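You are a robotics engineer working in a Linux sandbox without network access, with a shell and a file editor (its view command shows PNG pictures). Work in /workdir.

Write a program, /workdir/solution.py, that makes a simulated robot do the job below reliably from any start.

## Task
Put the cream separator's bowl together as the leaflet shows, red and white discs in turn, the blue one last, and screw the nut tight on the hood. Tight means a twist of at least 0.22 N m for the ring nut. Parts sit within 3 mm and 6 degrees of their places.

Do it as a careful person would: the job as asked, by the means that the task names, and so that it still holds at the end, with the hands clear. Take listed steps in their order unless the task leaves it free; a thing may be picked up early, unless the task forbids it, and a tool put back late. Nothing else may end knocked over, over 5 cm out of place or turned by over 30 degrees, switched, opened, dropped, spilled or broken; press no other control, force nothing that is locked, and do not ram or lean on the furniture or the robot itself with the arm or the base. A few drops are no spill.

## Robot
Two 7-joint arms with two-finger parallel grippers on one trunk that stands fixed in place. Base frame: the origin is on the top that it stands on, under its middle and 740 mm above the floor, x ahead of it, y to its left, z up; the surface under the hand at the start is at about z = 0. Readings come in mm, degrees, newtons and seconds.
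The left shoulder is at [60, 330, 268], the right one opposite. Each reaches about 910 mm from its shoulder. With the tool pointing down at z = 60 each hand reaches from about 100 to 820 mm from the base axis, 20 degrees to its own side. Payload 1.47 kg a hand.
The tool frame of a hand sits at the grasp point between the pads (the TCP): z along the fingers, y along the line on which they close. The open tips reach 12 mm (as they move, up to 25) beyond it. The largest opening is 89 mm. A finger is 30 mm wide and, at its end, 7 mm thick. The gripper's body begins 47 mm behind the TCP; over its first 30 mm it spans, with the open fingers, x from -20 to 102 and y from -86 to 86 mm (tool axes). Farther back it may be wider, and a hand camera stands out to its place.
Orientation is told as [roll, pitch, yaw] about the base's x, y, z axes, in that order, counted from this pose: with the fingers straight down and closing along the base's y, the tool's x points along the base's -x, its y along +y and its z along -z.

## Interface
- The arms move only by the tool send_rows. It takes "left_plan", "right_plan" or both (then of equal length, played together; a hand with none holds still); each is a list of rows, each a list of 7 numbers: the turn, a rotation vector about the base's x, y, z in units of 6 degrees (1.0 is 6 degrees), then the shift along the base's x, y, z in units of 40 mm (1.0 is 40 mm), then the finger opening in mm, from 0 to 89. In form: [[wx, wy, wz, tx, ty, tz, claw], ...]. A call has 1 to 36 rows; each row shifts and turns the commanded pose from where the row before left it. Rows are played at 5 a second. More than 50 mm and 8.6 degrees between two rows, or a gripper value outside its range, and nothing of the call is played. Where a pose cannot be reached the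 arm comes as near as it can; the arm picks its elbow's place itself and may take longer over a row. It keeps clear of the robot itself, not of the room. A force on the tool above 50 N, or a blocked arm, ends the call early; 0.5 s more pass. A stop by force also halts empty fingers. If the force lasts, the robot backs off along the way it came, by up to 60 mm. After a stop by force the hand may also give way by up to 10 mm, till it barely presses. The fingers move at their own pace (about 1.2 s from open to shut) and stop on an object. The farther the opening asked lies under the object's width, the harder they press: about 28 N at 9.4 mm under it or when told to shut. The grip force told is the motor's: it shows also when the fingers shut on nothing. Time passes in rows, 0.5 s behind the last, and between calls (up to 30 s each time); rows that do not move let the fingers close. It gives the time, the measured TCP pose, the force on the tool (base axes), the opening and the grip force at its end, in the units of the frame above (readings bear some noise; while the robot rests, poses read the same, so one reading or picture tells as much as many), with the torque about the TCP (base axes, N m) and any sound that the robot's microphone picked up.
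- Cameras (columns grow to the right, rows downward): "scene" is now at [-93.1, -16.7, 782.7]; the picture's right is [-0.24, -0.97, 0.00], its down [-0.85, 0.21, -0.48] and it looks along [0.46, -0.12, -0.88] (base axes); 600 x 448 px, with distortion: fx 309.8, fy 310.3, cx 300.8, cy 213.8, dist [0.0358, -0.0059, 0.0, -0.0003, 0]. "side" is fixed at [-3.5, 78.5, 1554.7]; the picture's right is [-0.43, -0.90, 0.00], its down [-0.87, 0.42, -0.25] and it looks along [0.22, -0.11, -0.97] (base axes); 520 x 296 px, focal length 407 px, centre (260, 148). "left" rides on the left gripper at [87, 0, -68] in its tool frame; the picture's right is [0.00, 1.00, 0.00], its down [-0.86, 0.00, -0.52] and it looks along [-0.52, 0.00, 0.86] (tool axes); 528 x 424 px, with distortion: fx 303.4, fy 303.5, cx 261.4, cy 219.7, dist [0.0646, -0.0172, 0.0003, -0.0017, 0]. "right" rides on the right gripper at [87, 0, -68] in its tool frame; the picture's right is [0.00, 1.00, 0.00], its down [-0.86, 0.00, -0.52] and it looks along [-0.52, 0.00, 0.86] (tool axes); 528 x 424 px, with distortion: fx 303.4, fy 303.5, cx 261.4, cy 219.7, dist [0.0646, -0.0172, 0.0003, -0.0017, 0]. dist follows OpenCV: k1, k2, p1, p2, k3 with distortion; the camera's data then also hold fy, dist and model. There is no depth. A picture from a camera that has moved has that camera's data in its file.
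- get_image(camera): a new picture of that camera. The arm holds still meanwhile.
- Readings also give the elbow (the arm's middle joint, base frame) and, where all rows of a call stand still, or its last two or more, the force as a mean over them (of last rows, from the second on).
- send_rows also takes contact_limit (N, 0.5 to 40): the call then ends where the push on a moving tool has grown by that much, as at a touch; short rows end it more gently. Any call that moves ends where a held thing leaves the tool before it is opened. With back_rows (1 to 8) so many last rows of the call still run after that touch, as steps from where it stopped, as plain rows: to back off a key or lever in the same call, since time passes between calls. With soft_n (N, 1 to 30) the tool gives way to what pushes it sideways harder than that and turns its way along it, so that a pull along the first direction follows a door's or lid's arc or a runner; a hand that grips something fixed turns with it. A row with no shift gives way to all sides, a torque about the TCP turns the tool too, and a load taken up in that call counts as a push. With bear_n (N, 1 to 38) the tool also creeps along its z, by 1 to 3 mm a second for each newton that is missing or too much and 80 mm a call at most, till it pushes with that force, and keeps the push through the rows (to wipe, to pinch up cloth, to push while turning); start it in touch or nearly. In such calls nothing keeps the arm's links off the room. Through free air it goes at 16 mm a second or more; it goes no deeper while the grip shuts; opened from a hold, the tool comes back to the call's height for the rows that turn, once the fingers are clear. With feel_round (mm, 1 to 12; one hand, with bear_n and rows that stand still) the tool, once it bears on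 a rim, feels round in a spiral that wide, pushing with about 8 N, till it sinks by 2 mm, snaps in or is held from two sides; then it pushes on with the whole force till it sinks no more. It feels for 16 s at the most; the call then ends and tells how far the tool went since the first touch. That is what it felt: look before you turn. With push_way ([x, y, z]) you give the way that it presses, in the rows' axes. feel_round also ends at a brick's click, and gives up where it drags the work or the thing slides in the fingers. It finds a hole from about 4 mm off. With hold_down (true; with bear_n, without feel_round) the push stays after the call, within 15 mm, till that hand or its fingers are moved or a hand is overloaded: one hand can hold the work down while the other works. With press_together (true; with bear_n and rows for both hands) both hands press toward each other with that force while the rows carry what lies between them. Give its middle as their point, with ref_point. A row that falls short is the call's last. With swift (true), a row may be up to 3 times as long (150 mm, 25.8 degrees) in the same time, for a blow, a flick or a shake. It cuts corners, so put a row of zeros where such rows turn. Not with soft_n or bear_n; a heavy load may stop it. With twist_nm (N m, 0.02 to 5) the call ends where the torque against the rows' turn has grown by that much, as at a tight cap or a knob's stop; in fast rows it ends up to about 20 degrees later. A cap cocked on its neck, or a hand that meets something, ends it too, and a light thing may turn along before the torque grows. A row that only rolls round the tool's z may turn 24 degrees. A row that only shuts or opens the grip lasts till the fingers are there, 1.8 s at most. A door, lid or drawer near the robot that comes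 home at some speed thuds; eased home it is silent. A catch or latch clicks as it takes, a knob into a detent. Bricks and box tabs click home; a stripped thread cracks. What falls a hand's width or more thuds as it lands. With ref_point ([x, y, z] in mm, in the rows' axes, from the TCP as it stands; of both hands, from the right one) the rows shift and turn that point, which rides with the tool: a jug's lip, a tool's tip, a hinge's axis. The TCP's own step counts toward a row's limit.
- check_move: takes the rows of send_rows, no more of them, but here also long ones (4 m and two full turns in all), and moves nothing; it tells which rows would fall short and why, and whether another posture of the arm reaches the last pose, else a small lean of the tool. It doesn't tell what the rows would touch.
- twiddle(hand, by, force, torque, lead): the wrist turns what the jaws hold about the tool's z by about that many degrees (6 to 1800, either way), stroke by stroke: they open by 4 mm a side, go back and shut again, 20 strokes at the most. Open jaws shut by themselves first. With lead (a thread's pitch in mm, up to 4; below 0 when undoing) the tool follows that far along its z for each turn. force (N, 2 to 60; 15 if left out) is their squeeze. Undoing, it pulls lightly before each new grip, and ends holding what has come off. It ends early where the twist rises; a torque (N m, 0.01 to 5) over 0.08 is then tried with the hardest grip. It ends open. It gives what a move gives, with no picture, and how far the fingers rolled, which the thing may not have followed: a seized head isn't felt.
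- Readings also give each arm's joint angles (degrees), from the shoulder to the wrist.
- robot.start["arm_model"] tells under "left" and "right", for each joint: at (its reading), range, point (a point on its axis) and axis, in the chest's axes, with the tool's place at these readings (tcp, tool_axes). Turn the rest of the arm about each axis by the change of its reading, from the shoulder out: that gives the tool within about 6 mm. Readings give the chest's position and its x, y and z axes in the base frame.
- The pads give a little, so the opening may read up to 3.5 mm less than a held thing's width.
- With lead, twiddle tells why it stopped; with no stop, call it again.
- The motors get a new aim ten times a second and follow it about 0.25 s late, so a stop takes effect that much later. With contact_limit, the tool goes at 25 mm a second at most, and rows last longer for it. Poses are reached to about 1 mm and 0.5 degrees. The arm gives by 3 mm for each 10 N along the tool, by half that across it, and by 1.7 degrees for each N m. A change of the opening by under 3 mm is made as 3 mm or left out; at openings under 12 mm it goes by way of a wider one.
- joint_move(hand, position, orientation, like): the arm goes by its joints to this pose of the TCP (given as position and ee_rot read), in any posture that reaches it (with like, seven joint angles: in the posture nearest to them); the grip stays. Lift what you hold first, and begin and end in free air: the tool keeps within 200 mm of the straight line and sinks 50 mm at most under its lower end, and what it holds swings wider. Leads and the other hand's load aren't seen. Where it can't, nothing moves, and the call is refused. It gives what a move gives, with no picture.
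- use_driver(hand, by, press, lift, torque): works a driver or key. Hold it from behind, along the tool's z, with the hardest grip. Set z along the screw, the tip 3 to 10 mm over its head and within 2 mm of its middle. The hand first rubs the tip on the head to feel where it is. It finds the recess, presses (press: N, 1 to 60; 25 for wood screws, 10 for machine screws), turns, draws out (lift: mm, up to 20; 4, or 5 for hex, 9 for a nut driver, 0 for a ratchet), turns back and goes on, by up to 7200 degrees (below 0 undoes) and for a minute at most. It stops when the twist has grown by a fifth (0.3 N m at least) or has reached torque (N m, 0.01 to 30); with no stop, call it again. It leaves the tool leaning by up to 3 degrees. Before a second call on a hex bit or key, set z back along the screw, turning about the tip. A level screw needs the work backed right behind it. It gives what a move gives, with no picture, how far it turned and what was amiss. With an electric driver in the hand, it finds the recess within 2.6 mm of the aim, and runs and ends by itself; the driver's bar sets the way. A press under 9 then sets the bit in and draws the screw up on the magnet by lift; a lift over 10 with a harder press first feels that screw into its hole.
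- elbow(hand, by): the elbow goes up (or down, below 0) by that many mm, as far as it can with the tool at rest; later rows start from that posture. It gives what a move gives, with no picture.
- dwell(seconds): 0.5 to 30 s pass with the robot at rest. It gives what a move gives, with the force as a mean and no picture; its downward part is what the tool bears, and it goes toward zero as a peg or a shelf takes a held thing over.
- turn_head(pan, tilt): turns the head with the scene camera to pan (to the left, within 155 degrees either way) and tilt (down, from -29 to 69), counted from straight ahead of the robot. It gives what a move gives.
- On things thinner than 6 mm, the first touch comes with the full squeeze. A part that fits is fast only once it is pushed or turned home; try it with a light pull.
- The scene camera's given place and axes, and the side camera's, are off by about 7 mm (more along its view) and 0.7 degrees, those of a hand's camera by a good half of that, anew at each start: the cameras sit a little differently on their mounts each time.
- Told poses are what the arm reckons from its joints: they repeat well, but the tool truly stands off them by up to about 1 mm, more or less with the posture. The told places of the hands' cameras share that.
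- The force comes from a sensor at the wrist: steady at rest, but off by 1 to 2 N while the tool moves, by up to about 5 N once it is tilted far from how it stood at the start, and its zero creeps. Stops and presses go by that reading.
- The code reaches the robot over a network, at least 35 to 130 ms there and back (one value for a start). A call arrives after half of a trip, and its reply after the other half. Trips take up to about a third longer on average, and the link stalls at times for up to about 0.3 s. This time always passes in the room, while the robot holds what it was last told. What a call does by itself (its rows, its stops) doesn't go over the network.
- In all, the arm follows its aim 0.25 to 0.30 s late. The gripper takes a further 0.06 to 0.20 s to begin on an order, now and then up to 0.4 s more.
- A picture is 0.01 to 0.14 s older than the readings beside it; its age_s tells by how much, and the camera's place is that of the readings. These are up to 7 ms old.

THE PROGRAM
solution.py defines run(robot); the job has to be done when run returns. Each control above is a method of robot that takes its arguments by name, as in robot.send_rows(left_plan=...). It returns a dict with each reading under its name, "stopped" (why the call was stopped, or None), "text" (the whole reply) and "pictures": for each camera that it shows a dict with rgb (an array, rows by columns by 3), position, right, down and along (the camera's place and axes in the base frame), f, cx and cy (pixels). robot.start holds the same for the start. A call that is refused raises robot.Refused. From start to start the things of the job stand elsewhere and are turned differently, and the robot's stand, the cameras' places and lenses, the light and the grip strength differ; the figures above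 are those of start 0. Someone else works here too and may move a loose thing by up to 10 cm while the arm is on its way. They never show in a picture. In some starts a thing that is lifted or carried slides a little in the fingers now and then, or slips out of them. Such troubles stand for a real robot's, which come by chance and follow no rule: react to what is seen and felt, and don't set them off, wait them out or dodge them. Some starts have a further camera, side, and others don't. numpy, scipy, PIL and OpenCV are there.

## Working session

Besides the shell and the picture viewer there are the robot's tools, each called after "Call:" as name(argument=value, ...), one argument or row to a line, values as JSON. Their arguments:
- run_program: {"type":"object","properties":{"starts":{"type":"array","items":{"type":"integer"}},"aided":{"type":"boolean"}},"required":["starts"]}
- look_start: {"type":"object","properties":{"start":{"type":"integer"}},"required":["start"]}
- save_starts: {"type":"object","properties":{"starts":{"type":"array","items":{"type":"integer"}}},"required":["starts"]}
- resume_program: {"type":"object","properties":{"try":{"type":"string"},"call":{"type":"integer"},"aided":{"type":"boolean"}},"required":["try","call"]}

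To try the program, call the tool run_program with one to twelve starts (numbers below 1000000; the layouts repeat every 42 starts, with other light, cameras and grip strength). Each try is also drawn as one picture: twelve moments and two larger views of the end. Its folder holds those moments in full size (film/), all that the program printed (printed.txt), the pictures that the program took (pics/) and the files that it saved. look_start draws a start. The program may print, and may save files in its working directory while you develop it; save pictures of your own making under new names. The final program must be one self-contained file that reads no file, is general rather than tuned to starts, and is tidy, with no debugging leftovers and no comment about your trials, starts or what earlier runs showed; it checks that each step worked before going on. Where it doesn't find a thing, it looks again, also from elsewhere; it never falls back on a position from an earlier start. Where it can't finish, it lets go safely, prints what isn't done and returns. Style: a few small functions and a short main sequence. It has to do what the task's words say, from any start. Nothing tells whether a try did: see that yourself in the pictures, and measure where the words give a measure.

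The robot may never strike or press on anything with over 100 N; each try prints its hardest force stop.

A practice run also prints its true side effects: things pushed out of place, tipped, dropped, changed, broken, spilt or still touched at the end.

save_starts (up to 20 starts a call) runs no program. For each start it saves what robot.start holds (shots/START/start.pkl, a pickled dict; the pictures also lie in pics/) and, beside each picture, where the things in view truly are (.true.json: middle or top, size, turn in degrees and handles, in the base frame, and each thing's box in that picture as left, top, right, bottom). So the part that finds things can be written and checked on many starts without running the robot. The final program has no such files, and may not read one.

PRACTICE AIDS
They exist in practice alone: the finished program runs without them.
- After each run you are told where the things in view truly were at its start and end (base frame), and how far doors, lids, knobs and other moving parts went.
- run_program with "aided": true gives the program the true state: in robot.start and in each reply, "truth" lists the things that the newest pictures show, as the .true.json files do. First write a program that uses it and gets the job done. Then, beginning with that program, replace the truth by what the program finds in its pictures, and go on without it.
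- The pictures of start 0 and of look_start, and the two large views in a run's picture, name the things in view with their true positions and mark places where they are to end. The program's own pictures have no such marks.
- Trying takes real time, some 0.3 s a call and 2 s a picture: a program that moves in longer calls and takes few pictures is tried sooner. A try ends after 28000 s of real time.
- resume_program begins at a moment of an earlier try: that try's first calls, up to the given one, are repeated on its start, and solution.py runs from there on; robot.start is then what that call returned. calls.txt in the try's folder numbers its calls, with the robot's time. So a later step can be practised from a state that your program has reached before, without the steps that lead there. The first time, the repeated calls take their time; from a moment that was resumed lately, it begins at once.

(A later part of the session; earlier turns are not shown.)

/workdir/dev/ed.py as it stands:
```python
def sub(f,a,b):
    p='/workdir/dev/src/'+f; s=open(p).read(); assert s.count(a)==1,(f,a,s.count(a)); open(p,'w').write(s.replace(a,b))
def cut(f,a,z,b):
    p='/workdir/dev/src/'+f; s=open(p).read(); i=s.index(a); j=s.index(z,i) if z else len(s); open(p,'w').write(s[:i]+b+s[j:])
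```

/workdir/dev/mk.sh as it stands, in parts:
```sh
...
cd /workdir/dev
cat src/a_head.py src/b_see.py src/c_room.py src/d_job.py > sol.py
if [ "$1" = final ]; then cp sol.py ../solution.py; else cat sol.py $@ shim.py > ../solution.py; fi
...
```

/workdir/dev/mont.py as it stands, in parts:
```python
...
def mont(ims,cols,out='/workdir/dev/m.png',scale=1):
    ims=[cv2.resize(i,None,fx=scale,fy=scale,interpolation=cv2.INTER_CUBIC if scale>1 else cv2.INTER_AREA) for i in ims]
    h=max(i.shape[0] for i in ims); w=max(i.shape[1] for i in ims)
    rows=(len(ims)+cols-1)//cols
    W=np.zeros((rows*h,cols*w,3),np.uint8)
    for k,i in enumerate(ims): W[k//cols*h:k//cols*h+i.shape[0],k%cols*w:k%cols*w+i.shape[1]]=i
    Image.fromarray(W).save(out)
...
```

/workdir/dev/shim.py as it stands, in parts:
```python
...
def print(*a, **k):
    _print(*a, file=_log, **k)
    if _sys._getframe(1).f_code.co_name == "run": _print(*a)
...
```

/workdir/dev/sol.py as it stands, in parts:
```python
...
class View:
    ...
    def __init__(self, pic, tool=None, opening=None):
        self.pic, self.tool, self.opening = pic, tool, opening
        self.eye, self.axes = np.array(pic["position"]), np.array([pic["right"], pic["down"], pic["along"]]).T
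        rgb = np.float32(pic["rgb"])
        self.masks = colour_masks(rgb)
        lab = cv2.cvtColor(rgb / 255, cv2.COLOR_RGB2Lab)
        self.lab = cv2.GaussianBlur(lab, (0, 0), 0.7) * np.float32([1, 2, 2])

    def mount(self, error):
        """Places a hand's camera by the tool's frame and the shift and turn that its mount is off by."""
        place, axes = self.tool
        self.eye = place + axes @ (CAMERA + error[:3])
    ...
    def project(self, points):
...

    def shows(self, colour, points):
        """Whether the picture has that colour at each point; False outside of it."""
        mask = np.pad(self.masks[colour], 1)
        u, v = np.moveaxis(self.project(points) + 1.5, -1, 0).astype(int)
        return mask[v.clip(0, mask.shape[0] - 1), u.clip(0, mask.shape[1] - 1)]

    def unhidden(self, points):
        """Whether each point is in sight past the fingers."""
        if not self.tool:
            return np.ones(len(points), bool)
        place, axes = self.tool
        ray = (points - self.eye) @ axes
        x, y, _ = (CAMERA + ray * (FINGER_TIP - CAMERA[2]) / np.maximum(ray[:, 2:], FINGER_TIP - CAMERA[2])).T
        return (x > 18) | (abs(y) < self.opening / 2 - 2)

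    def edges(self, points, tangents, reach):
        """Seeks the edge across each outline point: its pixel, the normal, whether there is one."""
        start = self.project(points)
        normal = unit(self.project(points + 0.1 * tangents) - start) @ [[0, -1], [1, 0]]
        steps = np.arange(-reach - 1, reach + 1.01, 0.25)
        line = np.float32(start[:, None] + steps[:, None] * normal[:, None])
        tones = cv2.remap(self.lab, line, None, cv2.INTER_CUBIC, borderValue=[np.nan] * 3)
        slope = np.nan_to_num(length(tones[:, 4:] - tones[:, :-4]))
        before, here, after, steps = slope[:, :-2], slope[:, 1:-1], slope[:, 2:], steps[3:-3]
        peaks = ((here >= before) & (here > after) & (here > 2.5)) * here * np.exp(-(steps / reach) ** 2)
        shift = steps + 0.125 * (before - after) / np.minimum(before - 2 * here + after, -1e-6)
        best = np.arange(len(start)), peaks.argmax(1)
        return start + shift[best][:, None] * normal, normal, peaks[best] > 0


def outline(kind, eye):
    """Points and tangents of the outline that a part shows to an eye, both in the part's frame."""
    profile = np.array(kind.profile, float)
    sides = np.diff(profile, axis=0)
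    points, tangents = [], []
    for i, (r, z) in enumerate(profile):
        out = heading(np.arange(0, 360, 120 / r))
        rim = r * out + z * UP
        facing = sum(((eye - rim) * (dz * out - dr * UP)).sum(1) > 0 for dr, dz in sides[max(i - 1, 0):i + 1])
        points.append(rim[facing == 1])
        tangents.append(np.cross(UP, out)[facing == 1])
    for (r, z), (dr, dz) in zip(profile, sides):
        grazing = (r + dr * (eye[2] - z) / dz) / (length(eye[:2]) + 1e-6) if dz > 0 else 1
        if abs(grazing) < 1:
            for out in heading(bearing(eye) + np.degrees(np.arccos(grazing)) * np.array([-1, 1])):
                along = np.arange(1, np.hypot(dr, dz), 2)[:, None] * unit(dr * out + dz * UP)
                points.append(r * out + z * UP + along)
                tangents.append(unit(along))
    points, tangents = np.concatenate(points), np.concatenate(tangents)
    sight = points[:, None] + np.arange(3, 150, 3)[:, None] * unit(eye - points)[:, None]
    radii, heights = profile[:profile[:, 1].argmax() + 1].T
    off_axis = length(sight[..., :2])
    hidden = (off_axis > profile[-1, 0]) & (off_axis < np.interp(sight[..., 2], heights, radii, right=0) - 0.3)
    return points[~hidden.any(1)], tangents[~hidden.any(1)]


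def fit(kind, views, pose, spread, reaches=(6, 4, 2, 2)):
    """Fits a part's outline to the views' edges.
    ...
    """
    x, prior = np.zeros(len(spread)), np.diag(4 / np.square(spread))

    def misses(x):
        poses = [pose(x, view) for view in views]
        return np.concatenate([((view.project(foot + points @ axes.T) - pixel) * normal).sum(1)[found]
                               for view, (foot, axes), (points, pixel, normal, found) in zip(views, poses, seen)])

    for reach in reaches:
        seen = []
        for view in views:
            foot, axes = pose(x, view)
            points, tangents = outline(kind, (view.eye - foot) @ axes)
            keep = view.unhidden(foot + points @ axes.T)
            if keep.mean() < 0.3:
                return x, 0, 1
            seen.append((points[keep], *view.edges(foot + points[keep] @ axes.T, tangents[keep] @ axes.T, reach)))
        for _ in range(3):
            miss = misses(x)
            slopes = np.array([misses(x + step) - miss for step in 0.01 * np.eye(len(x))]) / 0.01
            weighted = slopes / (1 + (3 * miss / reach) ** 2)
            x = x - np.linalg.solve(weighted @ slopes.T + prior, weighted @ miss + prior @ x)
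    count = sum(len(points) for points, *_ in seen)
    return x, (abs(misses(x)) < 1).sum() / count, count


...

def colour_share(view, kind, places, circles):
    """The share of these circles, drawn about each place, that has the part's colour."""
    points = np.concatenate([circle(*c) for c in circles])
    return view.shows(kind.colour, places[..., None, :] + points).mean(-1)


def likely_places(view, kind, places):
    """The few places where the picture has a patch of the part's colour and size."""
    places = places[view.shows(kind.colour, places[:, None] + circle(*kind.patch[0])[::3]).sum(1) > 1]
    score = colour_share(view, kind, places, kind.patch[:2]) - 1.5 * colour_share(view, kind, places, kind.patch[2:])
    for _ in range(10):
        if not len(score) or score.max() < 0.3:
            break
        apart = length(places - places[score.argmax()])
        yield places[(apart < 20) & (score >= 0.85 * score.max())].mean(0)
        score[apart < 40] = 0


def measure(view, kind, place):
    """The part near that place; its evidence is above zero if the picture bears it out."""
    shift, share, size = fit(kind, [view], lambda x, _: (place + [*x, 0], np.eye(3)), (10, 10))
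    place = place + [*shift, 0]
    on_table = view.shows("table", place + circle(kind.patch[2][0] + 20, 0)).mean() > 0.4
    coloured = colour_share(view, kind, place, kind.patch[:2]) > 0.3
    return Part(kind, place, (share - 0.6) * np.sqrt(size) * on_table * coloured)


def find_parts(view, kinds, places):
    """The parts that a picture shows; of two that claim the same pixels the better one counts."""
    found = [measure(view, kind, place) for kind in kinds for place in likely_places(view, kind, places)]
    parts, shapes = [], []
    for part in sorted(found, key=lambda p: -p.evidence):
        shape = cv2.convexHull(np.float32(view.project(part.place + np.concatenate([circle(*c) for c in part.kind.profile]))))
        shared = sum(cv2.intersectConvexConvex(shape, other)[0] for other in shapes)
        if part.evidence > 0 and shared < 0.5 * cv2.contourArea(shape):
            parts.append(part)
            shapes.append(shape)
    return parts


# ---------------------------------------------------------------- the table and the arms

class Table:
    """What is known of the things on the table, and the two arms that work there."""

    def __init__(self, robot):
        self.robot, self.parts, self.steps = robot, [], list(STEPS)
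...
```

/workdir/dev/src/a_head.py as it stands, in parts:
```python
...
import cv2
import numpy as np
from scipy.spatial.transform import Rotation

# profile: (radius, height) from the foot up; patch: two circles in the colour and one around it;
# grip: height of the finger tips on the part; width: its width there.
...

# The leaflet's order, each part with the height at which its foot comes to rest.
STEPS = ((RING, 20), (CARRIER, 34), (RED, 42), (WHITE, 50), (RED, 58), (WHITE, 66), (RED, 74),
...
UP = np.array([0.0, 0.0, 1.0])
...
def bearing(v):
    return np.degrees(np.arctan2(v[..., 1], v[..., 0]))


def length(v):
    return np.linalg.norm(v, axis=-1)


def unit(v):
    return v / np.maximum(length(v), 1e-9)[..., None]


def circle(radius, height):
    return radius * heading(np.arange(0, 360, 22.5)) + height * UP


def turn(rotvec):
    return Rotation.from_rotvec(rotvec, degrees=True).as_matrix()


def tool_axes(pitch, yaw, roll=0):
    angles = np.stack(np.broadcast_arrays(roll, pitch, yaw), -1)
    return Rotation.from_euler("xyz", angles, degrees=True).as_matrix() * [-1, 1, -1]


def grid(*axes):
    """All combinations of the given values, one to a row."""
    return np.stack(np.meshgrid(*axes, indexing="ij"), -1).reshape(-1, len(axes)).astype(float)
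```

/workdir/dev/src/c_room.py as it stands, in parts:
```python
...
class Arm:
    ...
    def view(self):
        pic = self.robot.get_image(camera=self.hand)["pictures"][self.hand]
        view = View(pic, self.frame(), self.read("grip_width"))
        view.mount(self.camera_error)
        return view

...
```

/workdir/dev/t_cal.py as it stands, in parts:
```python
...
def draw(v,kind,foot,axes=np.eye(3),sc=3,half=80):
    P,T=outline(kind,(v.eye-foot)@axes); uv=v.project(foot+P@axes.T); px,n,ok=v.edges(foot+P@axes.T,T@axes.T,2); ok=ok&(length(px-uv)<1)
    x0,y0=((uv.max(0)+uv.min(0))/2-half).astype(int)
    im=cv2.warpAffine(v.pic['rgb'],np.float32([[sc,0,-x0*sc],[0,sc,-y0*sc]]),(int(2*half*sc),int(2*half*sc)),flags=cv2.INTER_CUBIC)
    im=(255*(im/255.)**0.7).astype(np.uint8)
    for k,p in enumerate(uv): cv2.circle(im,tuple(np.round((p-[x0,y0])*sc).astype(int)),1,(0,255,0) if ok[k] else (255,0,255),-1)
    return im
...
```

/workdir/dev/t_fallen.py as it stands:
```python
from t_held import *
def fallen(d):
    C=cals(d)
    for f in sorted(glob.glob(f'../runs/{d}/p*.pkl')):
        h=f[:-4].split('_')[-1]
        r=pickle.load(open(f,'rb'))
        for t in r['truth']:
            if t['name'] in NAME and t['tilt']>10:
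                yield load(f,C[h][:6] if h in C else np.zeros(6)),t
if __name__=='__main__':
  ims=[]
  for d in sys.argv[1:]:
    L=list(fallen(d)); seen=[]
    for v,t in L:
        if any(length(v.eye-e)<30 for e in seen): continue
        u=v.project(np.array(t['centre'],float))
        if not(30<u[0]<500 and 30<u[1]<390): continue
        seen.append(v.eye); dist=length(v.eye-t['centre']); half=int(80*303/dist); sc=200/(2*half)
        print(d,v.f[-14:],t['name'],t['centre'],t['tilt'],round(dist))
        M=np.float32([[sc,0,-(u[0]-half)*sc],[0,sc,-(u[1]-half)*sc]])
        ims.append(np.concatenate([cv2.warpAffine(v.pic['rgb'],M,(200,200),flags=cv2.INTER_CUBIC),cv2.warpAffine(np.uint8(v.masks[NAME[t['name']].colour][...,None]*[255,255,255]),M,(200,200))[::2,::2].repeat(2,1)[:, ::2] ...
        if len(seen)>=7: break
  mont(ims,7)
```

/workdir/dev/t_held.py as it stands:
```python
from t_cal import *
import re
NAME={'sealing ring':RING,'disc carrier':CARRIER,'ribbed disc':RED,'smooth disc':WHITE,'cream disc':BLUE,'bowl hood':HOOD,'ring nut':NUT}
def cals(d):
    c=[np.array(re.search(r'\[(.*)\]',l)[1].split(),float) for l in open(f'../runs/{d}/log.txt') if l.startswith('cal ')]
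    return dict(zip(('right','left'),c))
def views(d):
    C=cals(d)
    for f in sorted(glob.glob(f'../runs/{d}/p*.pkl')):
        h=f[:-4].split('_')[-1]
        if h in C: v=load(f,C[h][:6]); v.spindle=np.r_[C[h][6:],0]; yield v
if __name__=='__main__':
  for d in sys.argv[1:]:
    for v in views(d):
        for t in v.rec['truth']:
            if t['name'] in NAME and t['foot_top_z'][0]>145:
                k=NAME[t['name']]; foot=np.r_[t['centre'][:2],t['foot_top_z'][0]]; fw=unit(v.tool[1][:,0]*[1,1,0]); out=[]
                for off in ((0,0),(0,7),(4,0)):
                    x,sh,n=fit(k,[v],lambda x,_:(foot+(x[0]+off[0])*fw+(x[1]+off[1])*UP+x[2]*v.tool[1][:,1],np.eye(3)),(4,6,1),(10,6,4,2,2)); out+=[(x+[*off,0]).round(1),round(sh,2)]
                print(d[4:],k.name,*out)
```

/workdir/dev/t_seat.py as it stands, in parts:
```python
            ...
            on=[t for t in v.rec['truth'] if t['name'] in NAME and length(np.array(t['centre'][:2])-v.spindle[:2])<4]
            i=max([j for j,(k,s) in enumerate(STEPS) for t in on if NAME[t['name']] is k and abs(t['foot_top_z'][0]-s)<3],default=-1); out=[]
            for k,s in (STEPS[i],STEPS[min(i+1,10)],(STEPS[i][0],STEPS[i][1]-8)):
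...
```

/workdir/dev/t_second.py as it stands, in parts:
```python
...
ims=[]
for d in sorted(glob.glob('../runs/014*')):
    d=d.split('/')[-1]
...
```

View /workdir/dev/m.png

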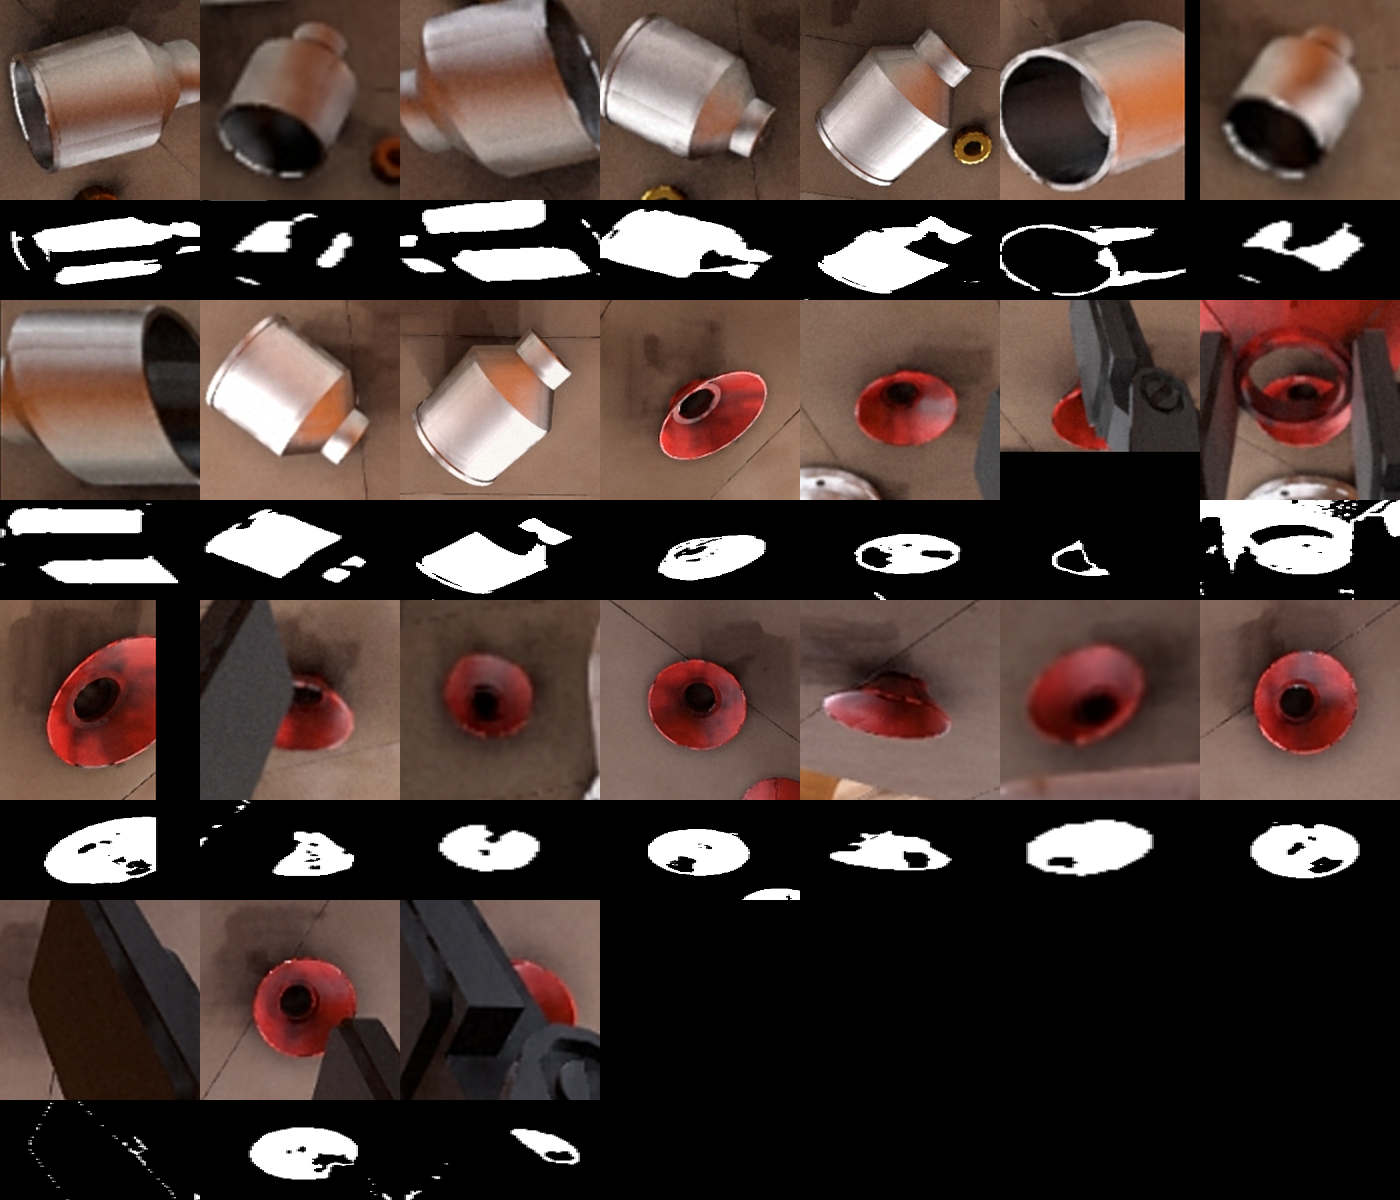

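```bash
cd /workdir/dev && cp -r src src_014 && cat > /tmp/e.py <<'E'
import sys; sys.path.insert(0,'/workdir/dev')
from ed import *
cut('a_head.py','# profile: (radius','# The leaflet','''# grip: height of the finger tips on the part; width: its width there; tilts: how it can lie once it has fallen;
# patch: two circles (radius, height) in its colour and one around it; profile: its circles from the foot up.
Kind = namedtuple("Kind", "name colour grip width tilts patch profile")
# place: the middle of its foot; tilt: of its axis from the upright; lean: the heading that its top leans to.
Part = namedtuple("Part", "kind place tilt lean evidence", defaults=(0, 0, 0))
# foot: the part's foot in the tool frame; pitch: the hand's pitch at which the part is upright.
Load = namedtuple("Load", "kind foot pitch width")

BASE = Kind("bowl base", "green", None, None, (), ((51, 6), (54, 6), (85, 0)),
            ((48.3, 13), (48.3, 19), (38.7, 19), (38.7, 30.5), (29.8, 30.5), (29.8, 35),
             (13.4, 52.6), (8, 52.6), (8, 139), (6, 143.6), (4.8, 143.6)))
RING = Kind("sealing ring", "black", 0.8, 7, (), ((41.5, 6), (44, 6), (55, 6)),
            ((46.4, 0), (46.4, 8), (39.3, 8), (39.3, 0)))
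CARRIER = Kind("disc carrier", "white", 65.5, 23, (106.6,), ((30, 7), (22, 15), (44, 0)),
               ((36.6, 1.3), (15.1, 20.8), (15.1, 26.5), (11.9, 26.5), (11.9, 84), (8.2, 84)))
RED = Kind("red disc", "red", 21.7, 32, (130, 180), CARRIER.patch, ((36.6, 1.3), (16, 21.5), (16, 26), (12.1, 26)))
WHITE = RED._replace(name="white disc", colour="white")
BLUE = Kind("blue disc", "blue", 24, 32, (121, 180), CARRIER.patch, ((36.6, 1.3), (16, 21.5), (16, 35), (12.1, 35)))
HOOD = Kind("hood", "white", 89.5, 43, (90, 121), ((36, 73), (27, 81), (50, 67)),
            ((43, 0), (42.8, 66.7), (20.5, 86.9), (20.5, 104), (8.5, 104)))
NUT = Kind("ring nut", "brass", 4, 36, (90,), ((15, 16), (11, 16), (27, 12)), ((17.7, 0), (17.7, 16), (8.2, 16)))

''')
sub('a_head.py','import numpy as np\n','import numpy as np\nfrom scipy.ndimage import gaussian_filter\n')
cut('a_head.py','def tool_axes','def grid','''def leaning(pitch, yaw, roll=0):
    angles = np.stack(np.broadcast_arrays(roll, pitch, yaw), -1)
    return Rotation.from_euler("xyz", angles, degrees=True).as_matrix()


def tool_axes(pitch, yaw, roll=0):
    return leaning(pitch, yaw, roll) * [-1, 1, -1]


def circles(part, sizes):
    """Points on these circles (radius, height) about a part's axis."""
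    return part.place + np.array([circle(*size) for size in sizes]) @ leaning(part.tilt, part.lean).T


def middle(part):
    return circles(part, part.kind.profile)[[0, -2]].mean((0, 1))


''')
sub('b_see.py','''np.float32([1, 2, 2])
''','''np.float32([1, 2, 2])
        down, right = np.gradient(self.lab, axis=(0, 1))
        grain = ((down - 1j * right) ** 2).sum(-1)
        self.grain = gaussian_filter(grain / (abs(grain) + 6), 1.5)     # the edges' directions, squared
''')
cut('b_see.py','    def shows(','    def unhidden','''    def sample(self, image, points):
        """The image's value at each point; zero outside of it."""
        image = np.pad(image, 1)
        u, v = np.moveaxis(self.project(points) + 1.5, -1, 0).astype(int)
        return image[v.clip(0, image.shape[0] - 1), u.clip(0, image.shape[1] - 1)]

    def shows(self, colour, points):
        return self.sample(self.masks[colour], points)

    def direction(self, points, tangents):
        return unit(self.project(points + 0.1 * tangents) - self.project(points))

''')
sub('b_see.py','''        start = self.project(points)
        normal = unit(self.project(points + 0.1 * tangents) - start) @ [[0, -1], [1, 0]]
''','''        start, normal = self.project(points), self.direction(points, tangents) @ [[0, -1], [1, 0]]
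''')
sub('b_see.py','''    points, tangents = [], []
    for i,''','''    radii, heights = profile[:profile[:, 1].argmax() + 1].T
    if eye[2] < 0:
        profile[-1, 1] = profile[-3, 1]
    points, tangents = [], []
    for i,''')
sub('b_see.py','''        facing = sum(((eye - rim) * (dz * out - dr * UP)).sum(1) > 0 for dr, dz in sides[max(i - 1, 0):i + 1])
        points.append(rim[facing == 1])
        tangents.append(np.cross(UP, out)[facing == 1])
''','''        facing = [((eye - rim) * (dz * out - dr * UP)).sum(1) > 0 for dr, dz in sides[max(i - 1, 0):i + 1]]
        edge = (facing[0] != facing[-1]) | (len(facing) == 1)
        points.append(rim[edge])
        tangents.append(np.cross(UP, out)[edge])
''')
sub('b_see.py','''    radii, heights = profile[:profile[:, 1].argmax() + 1].T
    off_axis = length(sight[..., :2])
    hidden = (off_axis > profile[-1, 0]) & (off_axis < np.interp(sight[..., 2], heights, radii, right=0) - 0.3)
''','''    off_axis, outer = length(sight[..., :2]), np.interp(sight[..., 2], heights, radii, left=0, right=0)
    inner = profile[-1, 0] + (outer - radii[-1]) * (eye[2] < 0)
    hidden = (off_axis > inner) & (off_axis < outer - 0.3)
''')
sub('b_see.py','''    for reach in reaches:
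        seen = []''','''    zoom = max(1, 350 / length(views[0].eye - pose(x, views[0])[0]))
    for reach in zoom * np.array(reaches):
        seen = []''')
sub('b_see.py','(abs(misses(x)) < 1).sum()','(abs(misses(x)) < max(1, 0.7 * zoom)).sum()')
cut('b_see.py','def colour_share',None,'''def likely_places(view, kind, places):
    """The few places where the picture has a patch of the part's colour and size."""
    inside, around = circles(Part(kind, 0), kind.patch[:2]).reshape(-1, 3), circle(*kind.patch[2])
    places = places[view.shows(kind.colour, places[:, None] + inside[:16:3]).sum(1) > 1]
    score = (view.shows(kind.colour, places[:, None] + inside).mean(1)
             - 1.5 * view.shows(kind.colour, places[:, None] + around).mean(1))
    for _ in range(10):
        if not len(score) or score.max() < 0.3:
            break
        apart = length(places - places[score.argmax()])
        yield places[(apart < 20) & (score >= 0.85 * score.max())].mean(0)
        score[apart < 40] = 0


def match(view, part, shifts):
    """Tries the part at these shifts; returns it where the picture's edges run most like its outline."""
    axes = leaning(part.tilt, part.lean)
    points, tangents = (a[::3] @ axes.T for a in outline(part.kind, (view.eye - part.place) @ axes))
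    way = view.direction(part.place + points, tangents) @ [1, -1j]
    scores = (view.sample(view.grain, part.place + shifts[:, None] + points) * way ** 2).real.mean(1)
    return part._replace(place=part.place + shifts[scores.argmax()], evidence=scores.max())


def best(parts):
    return max(parts, key=lambda part: part.evidence, default=None)


def toppled(view, standing, tilt):
    """The part, lying at that tilt, that matches the picture best where it seemed to stand."""
    sight, tries = middle(standing) - view.eye, []
    steps = np.linspace(-1.2, 1.2, 23) * standing.kind.profile[0][0]
    for lean in range(0, 360, 10) if tilt < 180 else [0]:
        part = Part(standing.kind, np.zeros(3), tilt, lean)
        height = middle(part)[2] - circles(part, part.kind.profile)[..., 2].min()
        place = view.eye + sight * (height - view.eye[2]) / sight[2] - middle(part)
        tries.append(match(view, part._replace(place=place), grid(steps, steps, [0])))
    return best(tries)


def measure(view, guess, spread=(10, 10)):
    """The part as it is near the guess; its evidence is above zero if the picture bears it out.

    spread tells how far off the guess may be: in x and y and, if given, in z and in two tilts.
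    """
    def pose(x, _):
        x = np.r_[x, 0, 0, 0, 0]
        return guess.place + x[:3], axes @ turn(x[3:6])

    kind, axes = guess.kind, leaning(guess.tilt, guess.lean)
    x, share, size = fit(kind, [view], pose, spread)
    place, axes = pose(x, view)
    part = Part(kind, place, np.degrees(np.arccos(axes[2, 2].clip(-1, 1))), bearing(axes[:, 2]))
    coloured = view.shows(kind.colour, circles(part, kind.patch[:2])).mean() > 0.3
    return part._replace(evidence=(share - 0.6) * np.sqrt(size) * coloured)


def find_parts(view, kinds, places, sought):
    """The parts that a picture shows; of two that claim the same pixels the better one counts.

    The sought kind is also tried askew and fallen over, where it doesn't plainly stand.
    """
    found, parts, shapes = [], [], []
    for guess in (Part(kind, place) for kind in kinds for place in likely_places(view, kind, places)):
        if view.shows("table", guess.place + circle(guess.kind.patch[2][0] + 20, 0)).mean() > 0.3:
            found.append(measure(view, match(view, guess, grid(range(-15, 16, 3), range(-15, 16, 3), [0]))))
            if guess.kind is sought and found[-1].evidence < 3:
                for tilt in (20, *sought.tilts):
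                    part = measure(view, toppled(view, guess, tilt), (10, 10, 3, 8, 8))
                    found.append(part._replace(evidence=part.evidence - 1))
    for part in sorted(found, key=lambda p: -p.evidence):
        shape = cv2.convexHull(np.float32(view.project(circles(part, part.kind.profile).reshape(-1, 3))))
        shared = sum(cv2.intersectConvexConvex(shape, other)[0] for other in shapes)
        if part.evidence > 0 and shared < 0.5 * cv2.contourArea(shape):
            parts.append(part)
            shapes.append(shape)
    return parts


''')
E
python3 /tmp/e.py && cat src/a_head.py src/b_see.py src/c_room.py src/d_job.py > sol.py && nproc && cat > t_f2.py <<'E'
from t_fallen import *
ims=[]
for d in sys.argv[1:]:
    seen=[]
    for v,t in fallen(d):
        if any(length(v.eye-e)<30 for e in seen): continue
        u=v.project(np.array(t['centre'],float))
        if not(30<u[0]<500 and 30<u[1]<390): continue
        seen.append(v.eye); k=NAME[t['name']]; t0=time.time()
        P=find_parts(v,[k],np.r_[t['centre'][:2],0]+grid(range(-90,90,5),range(-90,90,5),[0]),k)
        print(d,v.f[-14:],t['name'],t['centre'],t['tilt'],round(length(v.eye-t['centre'])),'|',*[(middle(p).round(0),round(p.tilt),round(p.lean),round(float(p.evidence),1)) for p in P],round(time.time()-t0,1))
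        if P: ims.append(draw(v,k,P[0].place,leaning(P[0].tilt,P[0].lean),sc=1.5,half=70))
        if len(seen)>=7: break
mont(ims,7)
E
python3 t_f2.py 013_start2 014_start1 014_start5 014_start6
```

```text
2
013_start2 p075_right.pkl bowl hood [386.0, -257.0, 44.0] 90 366 | (array([ 392., -256.,   44.]), 91, -31, 2.6) 2.4
013_start2 p078_scene.pkl bowl hood [369.0, -283.0, 44.0] 90 913 | (array([ 378., -281.,   43.]), 89, -32, 5.2) 1.6
013_start2 /p081_left.pkl bowl hood [369.0, -283.0, 44.0] 90 507 | (array([ 368., -285.,   44.]), 90, -33, 4.5) 2.5
013_start2 p083_right.pkl bowl hood [369.0, -283.0, 44.0] 90 447 | (array([ 365., -282.,   38.]), 94, -33, 1.9) 1.6
013_start2 p085_right.pkl bowl hood [369.0, -283.0, 44.0] 90 244 | 1.8
014_start1 p146_right.pkl bowl hood [434.0, -333.0, 46.0] 98 391 | 0.7
014_start1 p148_scene.pkl bowl hood [405.0, -327.0, 44.0] 90 944 | (array([ 415., -332.,   44.]), 86, -44, 4.4) 1.6
014_start1 /p151_left.pkl bowl hood [405.0, -327.0, 44.0] 90 544 | (array([ 406., -328.,   42.]), 91, -43, 3.4) 2.4
014_start1 p153_right.pkl bowl hood [405.0, -327.0, 44.0] 90 431 | 0.8
014_start1 p155_right.pkl bowl hood [405.0, -327.0, 44.0] 90 238 | 0.8
014_start5 /p040_left.pkl ribbed disc [187.0, -220.0, 16.0] 174 305 | (array([ 178., -214.,   11.]), 164, -15, 0.0) 0.3
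014_start5 p042_right.pkl ribbed disc [187.0, -220.0, 13.0] 180 365 | (array([ 190., -220.,   13.]), 178, -49, 2.8) 0.3
014_start5 p043_right.pkl ribbed disc [187.0, -220.0, 13.0] 180 298 | 0.0
014_start5 p044_right.pkl ribbed disc [187.0, -220.0, 13.0] 180 382 | (array([ 187., -223.,   11.]), 179, -87, 1.1) 0.4
014_start5 /p048_left.pkl ribbed disc [187.0, -220.0, 13.0] 180 319 | 0.4
014_start5 p054_right.pkl ribbed disc [187.0, -220.0, 13.0] 180 453 | 0.4
014_start5 p058_scene.pkl ribbed disc [187.0, -220.0, 13.0] 180 847 | (array([ 198., -214.,   14.]), 0, 0, 3.8) 0.0
014_start6 /p042_left.pkl ribbed disc [259.0, 527.0, 13.0] 180 309 | (array([258., 528.,  14.]), 179, 163, 3.3) 0.4
014_start6 /p045_left.pkl ribbed disc [259.0, 527.0, 13.0] 180 572 | (array([260., 530.,  13.]), 176, 94, 1.2) 0.4
014_start6 p059_scene.pkl ribbed disc [259.0, 527.0, 13.0] 180 994 | (array([257., 531.,  13.]), 175, 85, 3.4) 0.4
014_start6 /p060_left.pkl ribbed disc [259.0, 527.0, 13.0] 180 485 | (array([258., 528.,  12.]), 178, -79, 3.8) 0.4
014_start6 /p061_left.pkl ribbed disc [259.0, 527.0, 13.0] 180 556 | 0.0
014_start6 /p067_left.pkl ribbed disc [259.0, 527.0, 13.0] 180 502 | (array([258., 530.,  12.]), 179, 176, 2.8) 0.4
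014_start6 /p068_left.pkl ribbed disc [259.0, 527.0, 13.0] 180 632 | 0.0
```

```bash
cd /workdir/dev && cat > t_f3.py <<'E'
from t_fallen import *
ims=[]
for d,ps in (('013_start2',('p083','p085')),('014_start1',('p153','p155')),('014_start5',('p040','p042','p048')),('014_start6',('p042',))):
    for v,t in fallen(d):
        if not any(p in v.f for p in ps): continue
        k=NAME[t['name']]
        for q in likely_places(v,k,np.r_[t['centre'][:2],0]+grid(range(-90,90,5),range(-90,90,5),[0])):
            g=toppled(v,Part(k,q),90 if k is HOOD else 180); m=measure(v,g,(10,10,3,8,8))
            print(v.f,t['centre'],q,middle(g),g.lean,round(g.evidence,2),middle(m),round(m.tilt),round(m.lean),m.evidence, v.shows("table", q + circle(k.patch[2][0] + 20, 0)).mean())
            ims.append(draw(v,k,m.place,leaning(m.tilt,m.lean),sc=1.6,half=100))
mont(ims,4)
E
python3 t_f3.py
```

```text
../runs/013_start2/p083_right.pkl [369.0, -283.0, 44.0] [ 351. -274.    0.] [ 366.76 -282.49   43.  ] 330 0.48 [ 365.13 -281.96   38.  ] 94 -33 2.8897825823916192 0.8125
../runs/013_start2/p083_right.pkl [369.0, -283.0, 44.0] [ 384. -293.    0.] [ 367.63 -283.13   43.  ] 330 0.52 [ 365.22 -281.98   38.12] 94 -33 2.7630377322867234 0.6875
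../runs/013_start2/p085_right.pkl [369.0, -283.0, 44.0] [ 349. -268.    0.] [ 367.95 -282.42   43.  ] 330 0.54 [ 368.02 -282.9    42.98] 89 -31 0.7826810598412759 0.5
../runs/013_start2/p085_right.pkl [369.0, -283.0, 44.0] [ 386.5  -289.25    0.  ] [ 369.47 -285.78   43.  ] 330 0.47 [ 367.77 -284.87   38.58] 93 -32 0.0 0.6875
../runs/014_start1/p153_right.pkl [405.0, -327.0, 44.0] [ 390.  -314.5    0. ] [ 406.58 -328.49   43.  ] 320 0.5 [ 405.22 -328.07   44.05] 90 -43 0.0 0.6875
../runs/014_start1/p155_right.pkl [405.0, -327.0, 44.0] [ 391. -311.    0.] [ 405.43 -324.54   43.  ] 320 0.47 [ 403.43 -326.83   43.65] 90 -44 0.0 0.375
../runs/014_start5/p040_left.pkl [187.0, -220.0, 16.0] [ 167. -210.    0.] [ 178.04 -213.78   12.35] 0 0.46 [ 178.29 -214.44   10.6 ] 164 -15 1.0419474316210873 1.0
../runs/014_start5/p042_right.pkl [187.0, -220.0, 13.0] [ 200.33 -238.33    0.  ] [ 188.17 -219.73   12.35] 0 0.77 [ 189.95 -219.55   12.92] 178 -49 3.83571730876081 0.875
../runs/014_start5/p048_left.pkl [187.0, -220.0, 13.0] [ 175.75 -220.      0.  ] [ 182.76 -220.24   12.35] 0 0.54 [ 183.8  -220.57   11.87] 178 -132 0.5608545472127802 0.625
../runs/014_start6/p042_left.pkl [259.0, 527.0, 13.0] [249. 522.   0.] [256.4  525.74  12.35] 0 0.73 [257.97 527.61  13.67] 179 163 4.2723919920032305 0.875
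```

View /workdir/dev/m.png

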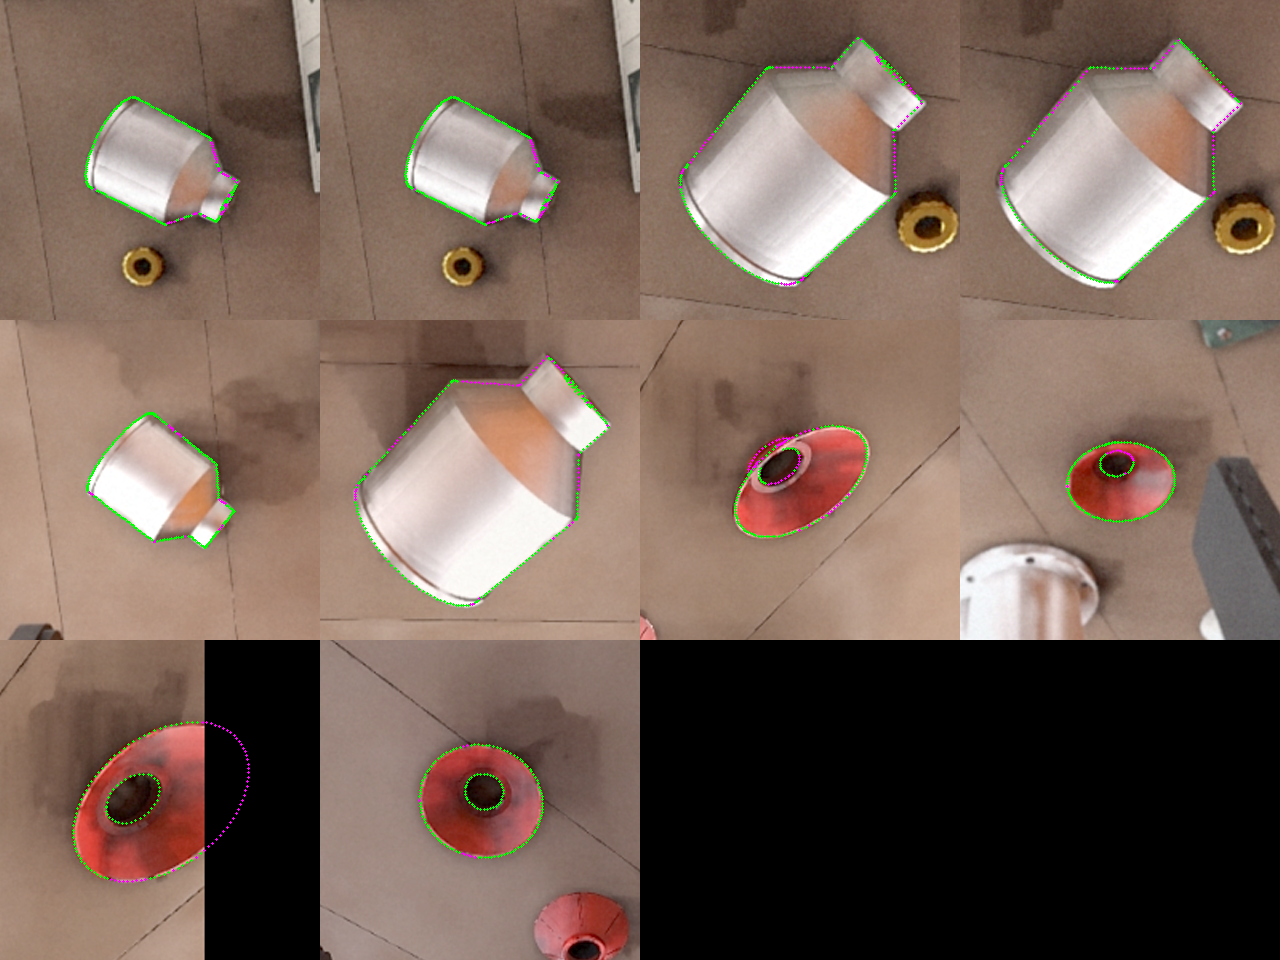

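```bash
cd /workdir/dev && cat > t_prof.py <<'E'
from t_fallen import *
import random
random.seed(1)
S={k:[] for k in (HOOD,NUT,RING)}
for d in sorted(glob.glob('../runs/014*'))+['../runs/013_start2']:
    d=d.split('/')[-1]; seen={}
    for v in views(d):
        for t in v.rec['truth']:
            k=NAME.get(t['name'])
            if k in S and t['foot_top_z'][0]<2 and length(v.eye-t['centre'])<(460 if t['tilt']>10 else 330):
                c=np.array(t['centre'],float); u=v.project(c)
                if not(90<u[0]<440 and 90<u[1]<330) or any(length(v.eye-e)<30 for e in seen.get(k,[])): continue
                seen.setdefault(k,[]).append(v.eye)
                g=Part(k,c*[1,1,0])
                if t['tilt']>10:
                    if t['tilt']!=90: continue
                    g=measure(v,toppled(v,g,90),(10,10,.5,8,.5))
                else: g=measure(v,g)
                S[k].append((v,g))
def score(k,L):
    tot=0
    for v,g in L:
        A=leaning(g.tilt,g.lean); P,T=outline(k,(v.eye-g.place)@A); P=g.place+P@A.T; T=T@A.T; keep=v.unhidden(P)
        px,n,ok=v.edges(P[keep],T[keep],3); m=abs(((v.project(P[keep])-px)*n).sum(1))*length(v.eye-middle(g))/303
        tot+=(np.exp(-(m/0.8)**2)*ok).mean()*(3 if g.tilt>10 else 1)
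    return tot/len(L)
for k,L in S.items():
    L=[x for x in L if x[1].tilt>10]+random.sample([x for x in L if x[1].tilt<10],22)
    mk={HOOD:lambda x:((x[0],0),(x[1],x[2]),(x[3],x[4]),(x[3],x[5]),(x[6],x[5])),NUT:lambda x:((x[0],x[3]),(x[0],x[1]),(x[2],x[1])),RING:lambda x:((x[0],x[3]),(x[0],x[1]),(x[2],x[1]),(x[2],x[3]))}[k]
    x=np.array({HOOD:[43,42.8,66.7,20.5,86.9,104,8.5],NUT:[17.7,16,8.2,0],RING:[46.4,8,39.3,0]}[k]); s=score(k._replace(profile=mk(x)),L); print(k.name,len(L),s)
    for step in (1,.5,.5,.25):
        for i in range(len(x)):
            for sg in (1,-1):
                while 1:
                    y=x.copy(); y[i]+=sg*step; s2=score(k._replace(profile=mk(y)),L)
                    if s2<=s: break
                    x,s=y,s2
        k2=k._replace(profile=mk(x)); L=[(v,measure(v,g._replace(kind=k2),(10,10,.5,8,.5) if g.tilt>10 else (10,10))) for v,g in L]; s=score(k2,L)
        print(x,round(s,3),np.percentile([g.evidence for v,g in L],[0,20,50]))
E
time python3 t_prof.py
```

```text
hood 27 0.7661994183538177
[ 43.   42.8  66.7  21.5  87.9 104.    8.5] 0.828 [0.   1.52 2.39]
[ 43.5  42.8  66.7  21.5  88.4 104.    8.5] 0.868 [0.   2.33 2.91]
[ 43.5  42.8  66.2  21.5  88.9 104.    8.5] 0.88 [0.   2.15 2.79]
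[ 43.75  42.8   66.45  21.5   88.65 104.     8.5 ] 0.898 [0.   2.53 3.21]Traceback (most recent call last):
  File "/workdir/dev/t_prof.py", line 30, in <module>
    x=np.array({HOOD:[43,42.8,66.7,20.5,86.9,104,8.5],NUT:[17.7,16,8.2,0],RING:[46.4,8,39.3,0]}[k]); s=score(k._replace(profile=mk(x)),L); print(k.name,len(L),s)
                                                                                                       ~~~~~^^^^^^^^^^^^^^^^^^^^^^^^^^^^^
  File "/workdir/dev/t_prof.py", line 24, in score
    px,n,ok=v.edges(P[keep],T[keep],3); m=abs(((v.project(P[keep])-px)*n).sum(1))*length(v.eye-middle(g))/303
            ~~~~~~~^^^^^^^^^^^^^^^^^^^
  File "<string>", line 177, in edges
cv2.error: OpenCV(4.12.0) /io/opencv/modules/imgproc/src/imgwarp.cpp:1703: error: (-215:Assertion failed) !_map1.empty() in function 'remap'


real	0m35.909s
user	0m34.691s
sys	0m2.046s
```

```bash
cd /workdir/dev && sed -i 's/S={k:\[\] for k in (HOOD,NUT,RING)}/S={k:[] for k in (NUT,RING)}/; s/keep=v.unhidden(P)$/keep=v.unhidden(P)\n        if keep.mean()<.5: continue/' t_prof.py && time python3 t_prof.py
```

```text
ring nut 22 0.578633845116954
[17.7 16.   8.2  1. ] 0.618 [-0.6   1.72  2.76]
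[17.7 15.5  8.2  1.5] 0.648 [-0.6   2.    2.83]
[17.7 15.5  8.2  1.5] 0.647 [-0.6   2.04  2.83]
[17.7  15.5   7.95  1.5 ] 0.651 [-0.6   2.11  2.98]
sealing ring 22 0.6398833298006126
[46.4  8.  39.3  1. ] 0.642 [0.27 1.48 2.97]
[46.4  8.  39.3  1.5] 0.643 [0.34 1.41 2.69]
[46.4  8.  39.3  1.5] 0.644 [0.41 1.32 2.88]
[46.4   8.   39.3   1.25] 0.643 [0.41 1.57 2.93]
real	0m38.646s
user	0m35.245s
sys	0m3.008s
```

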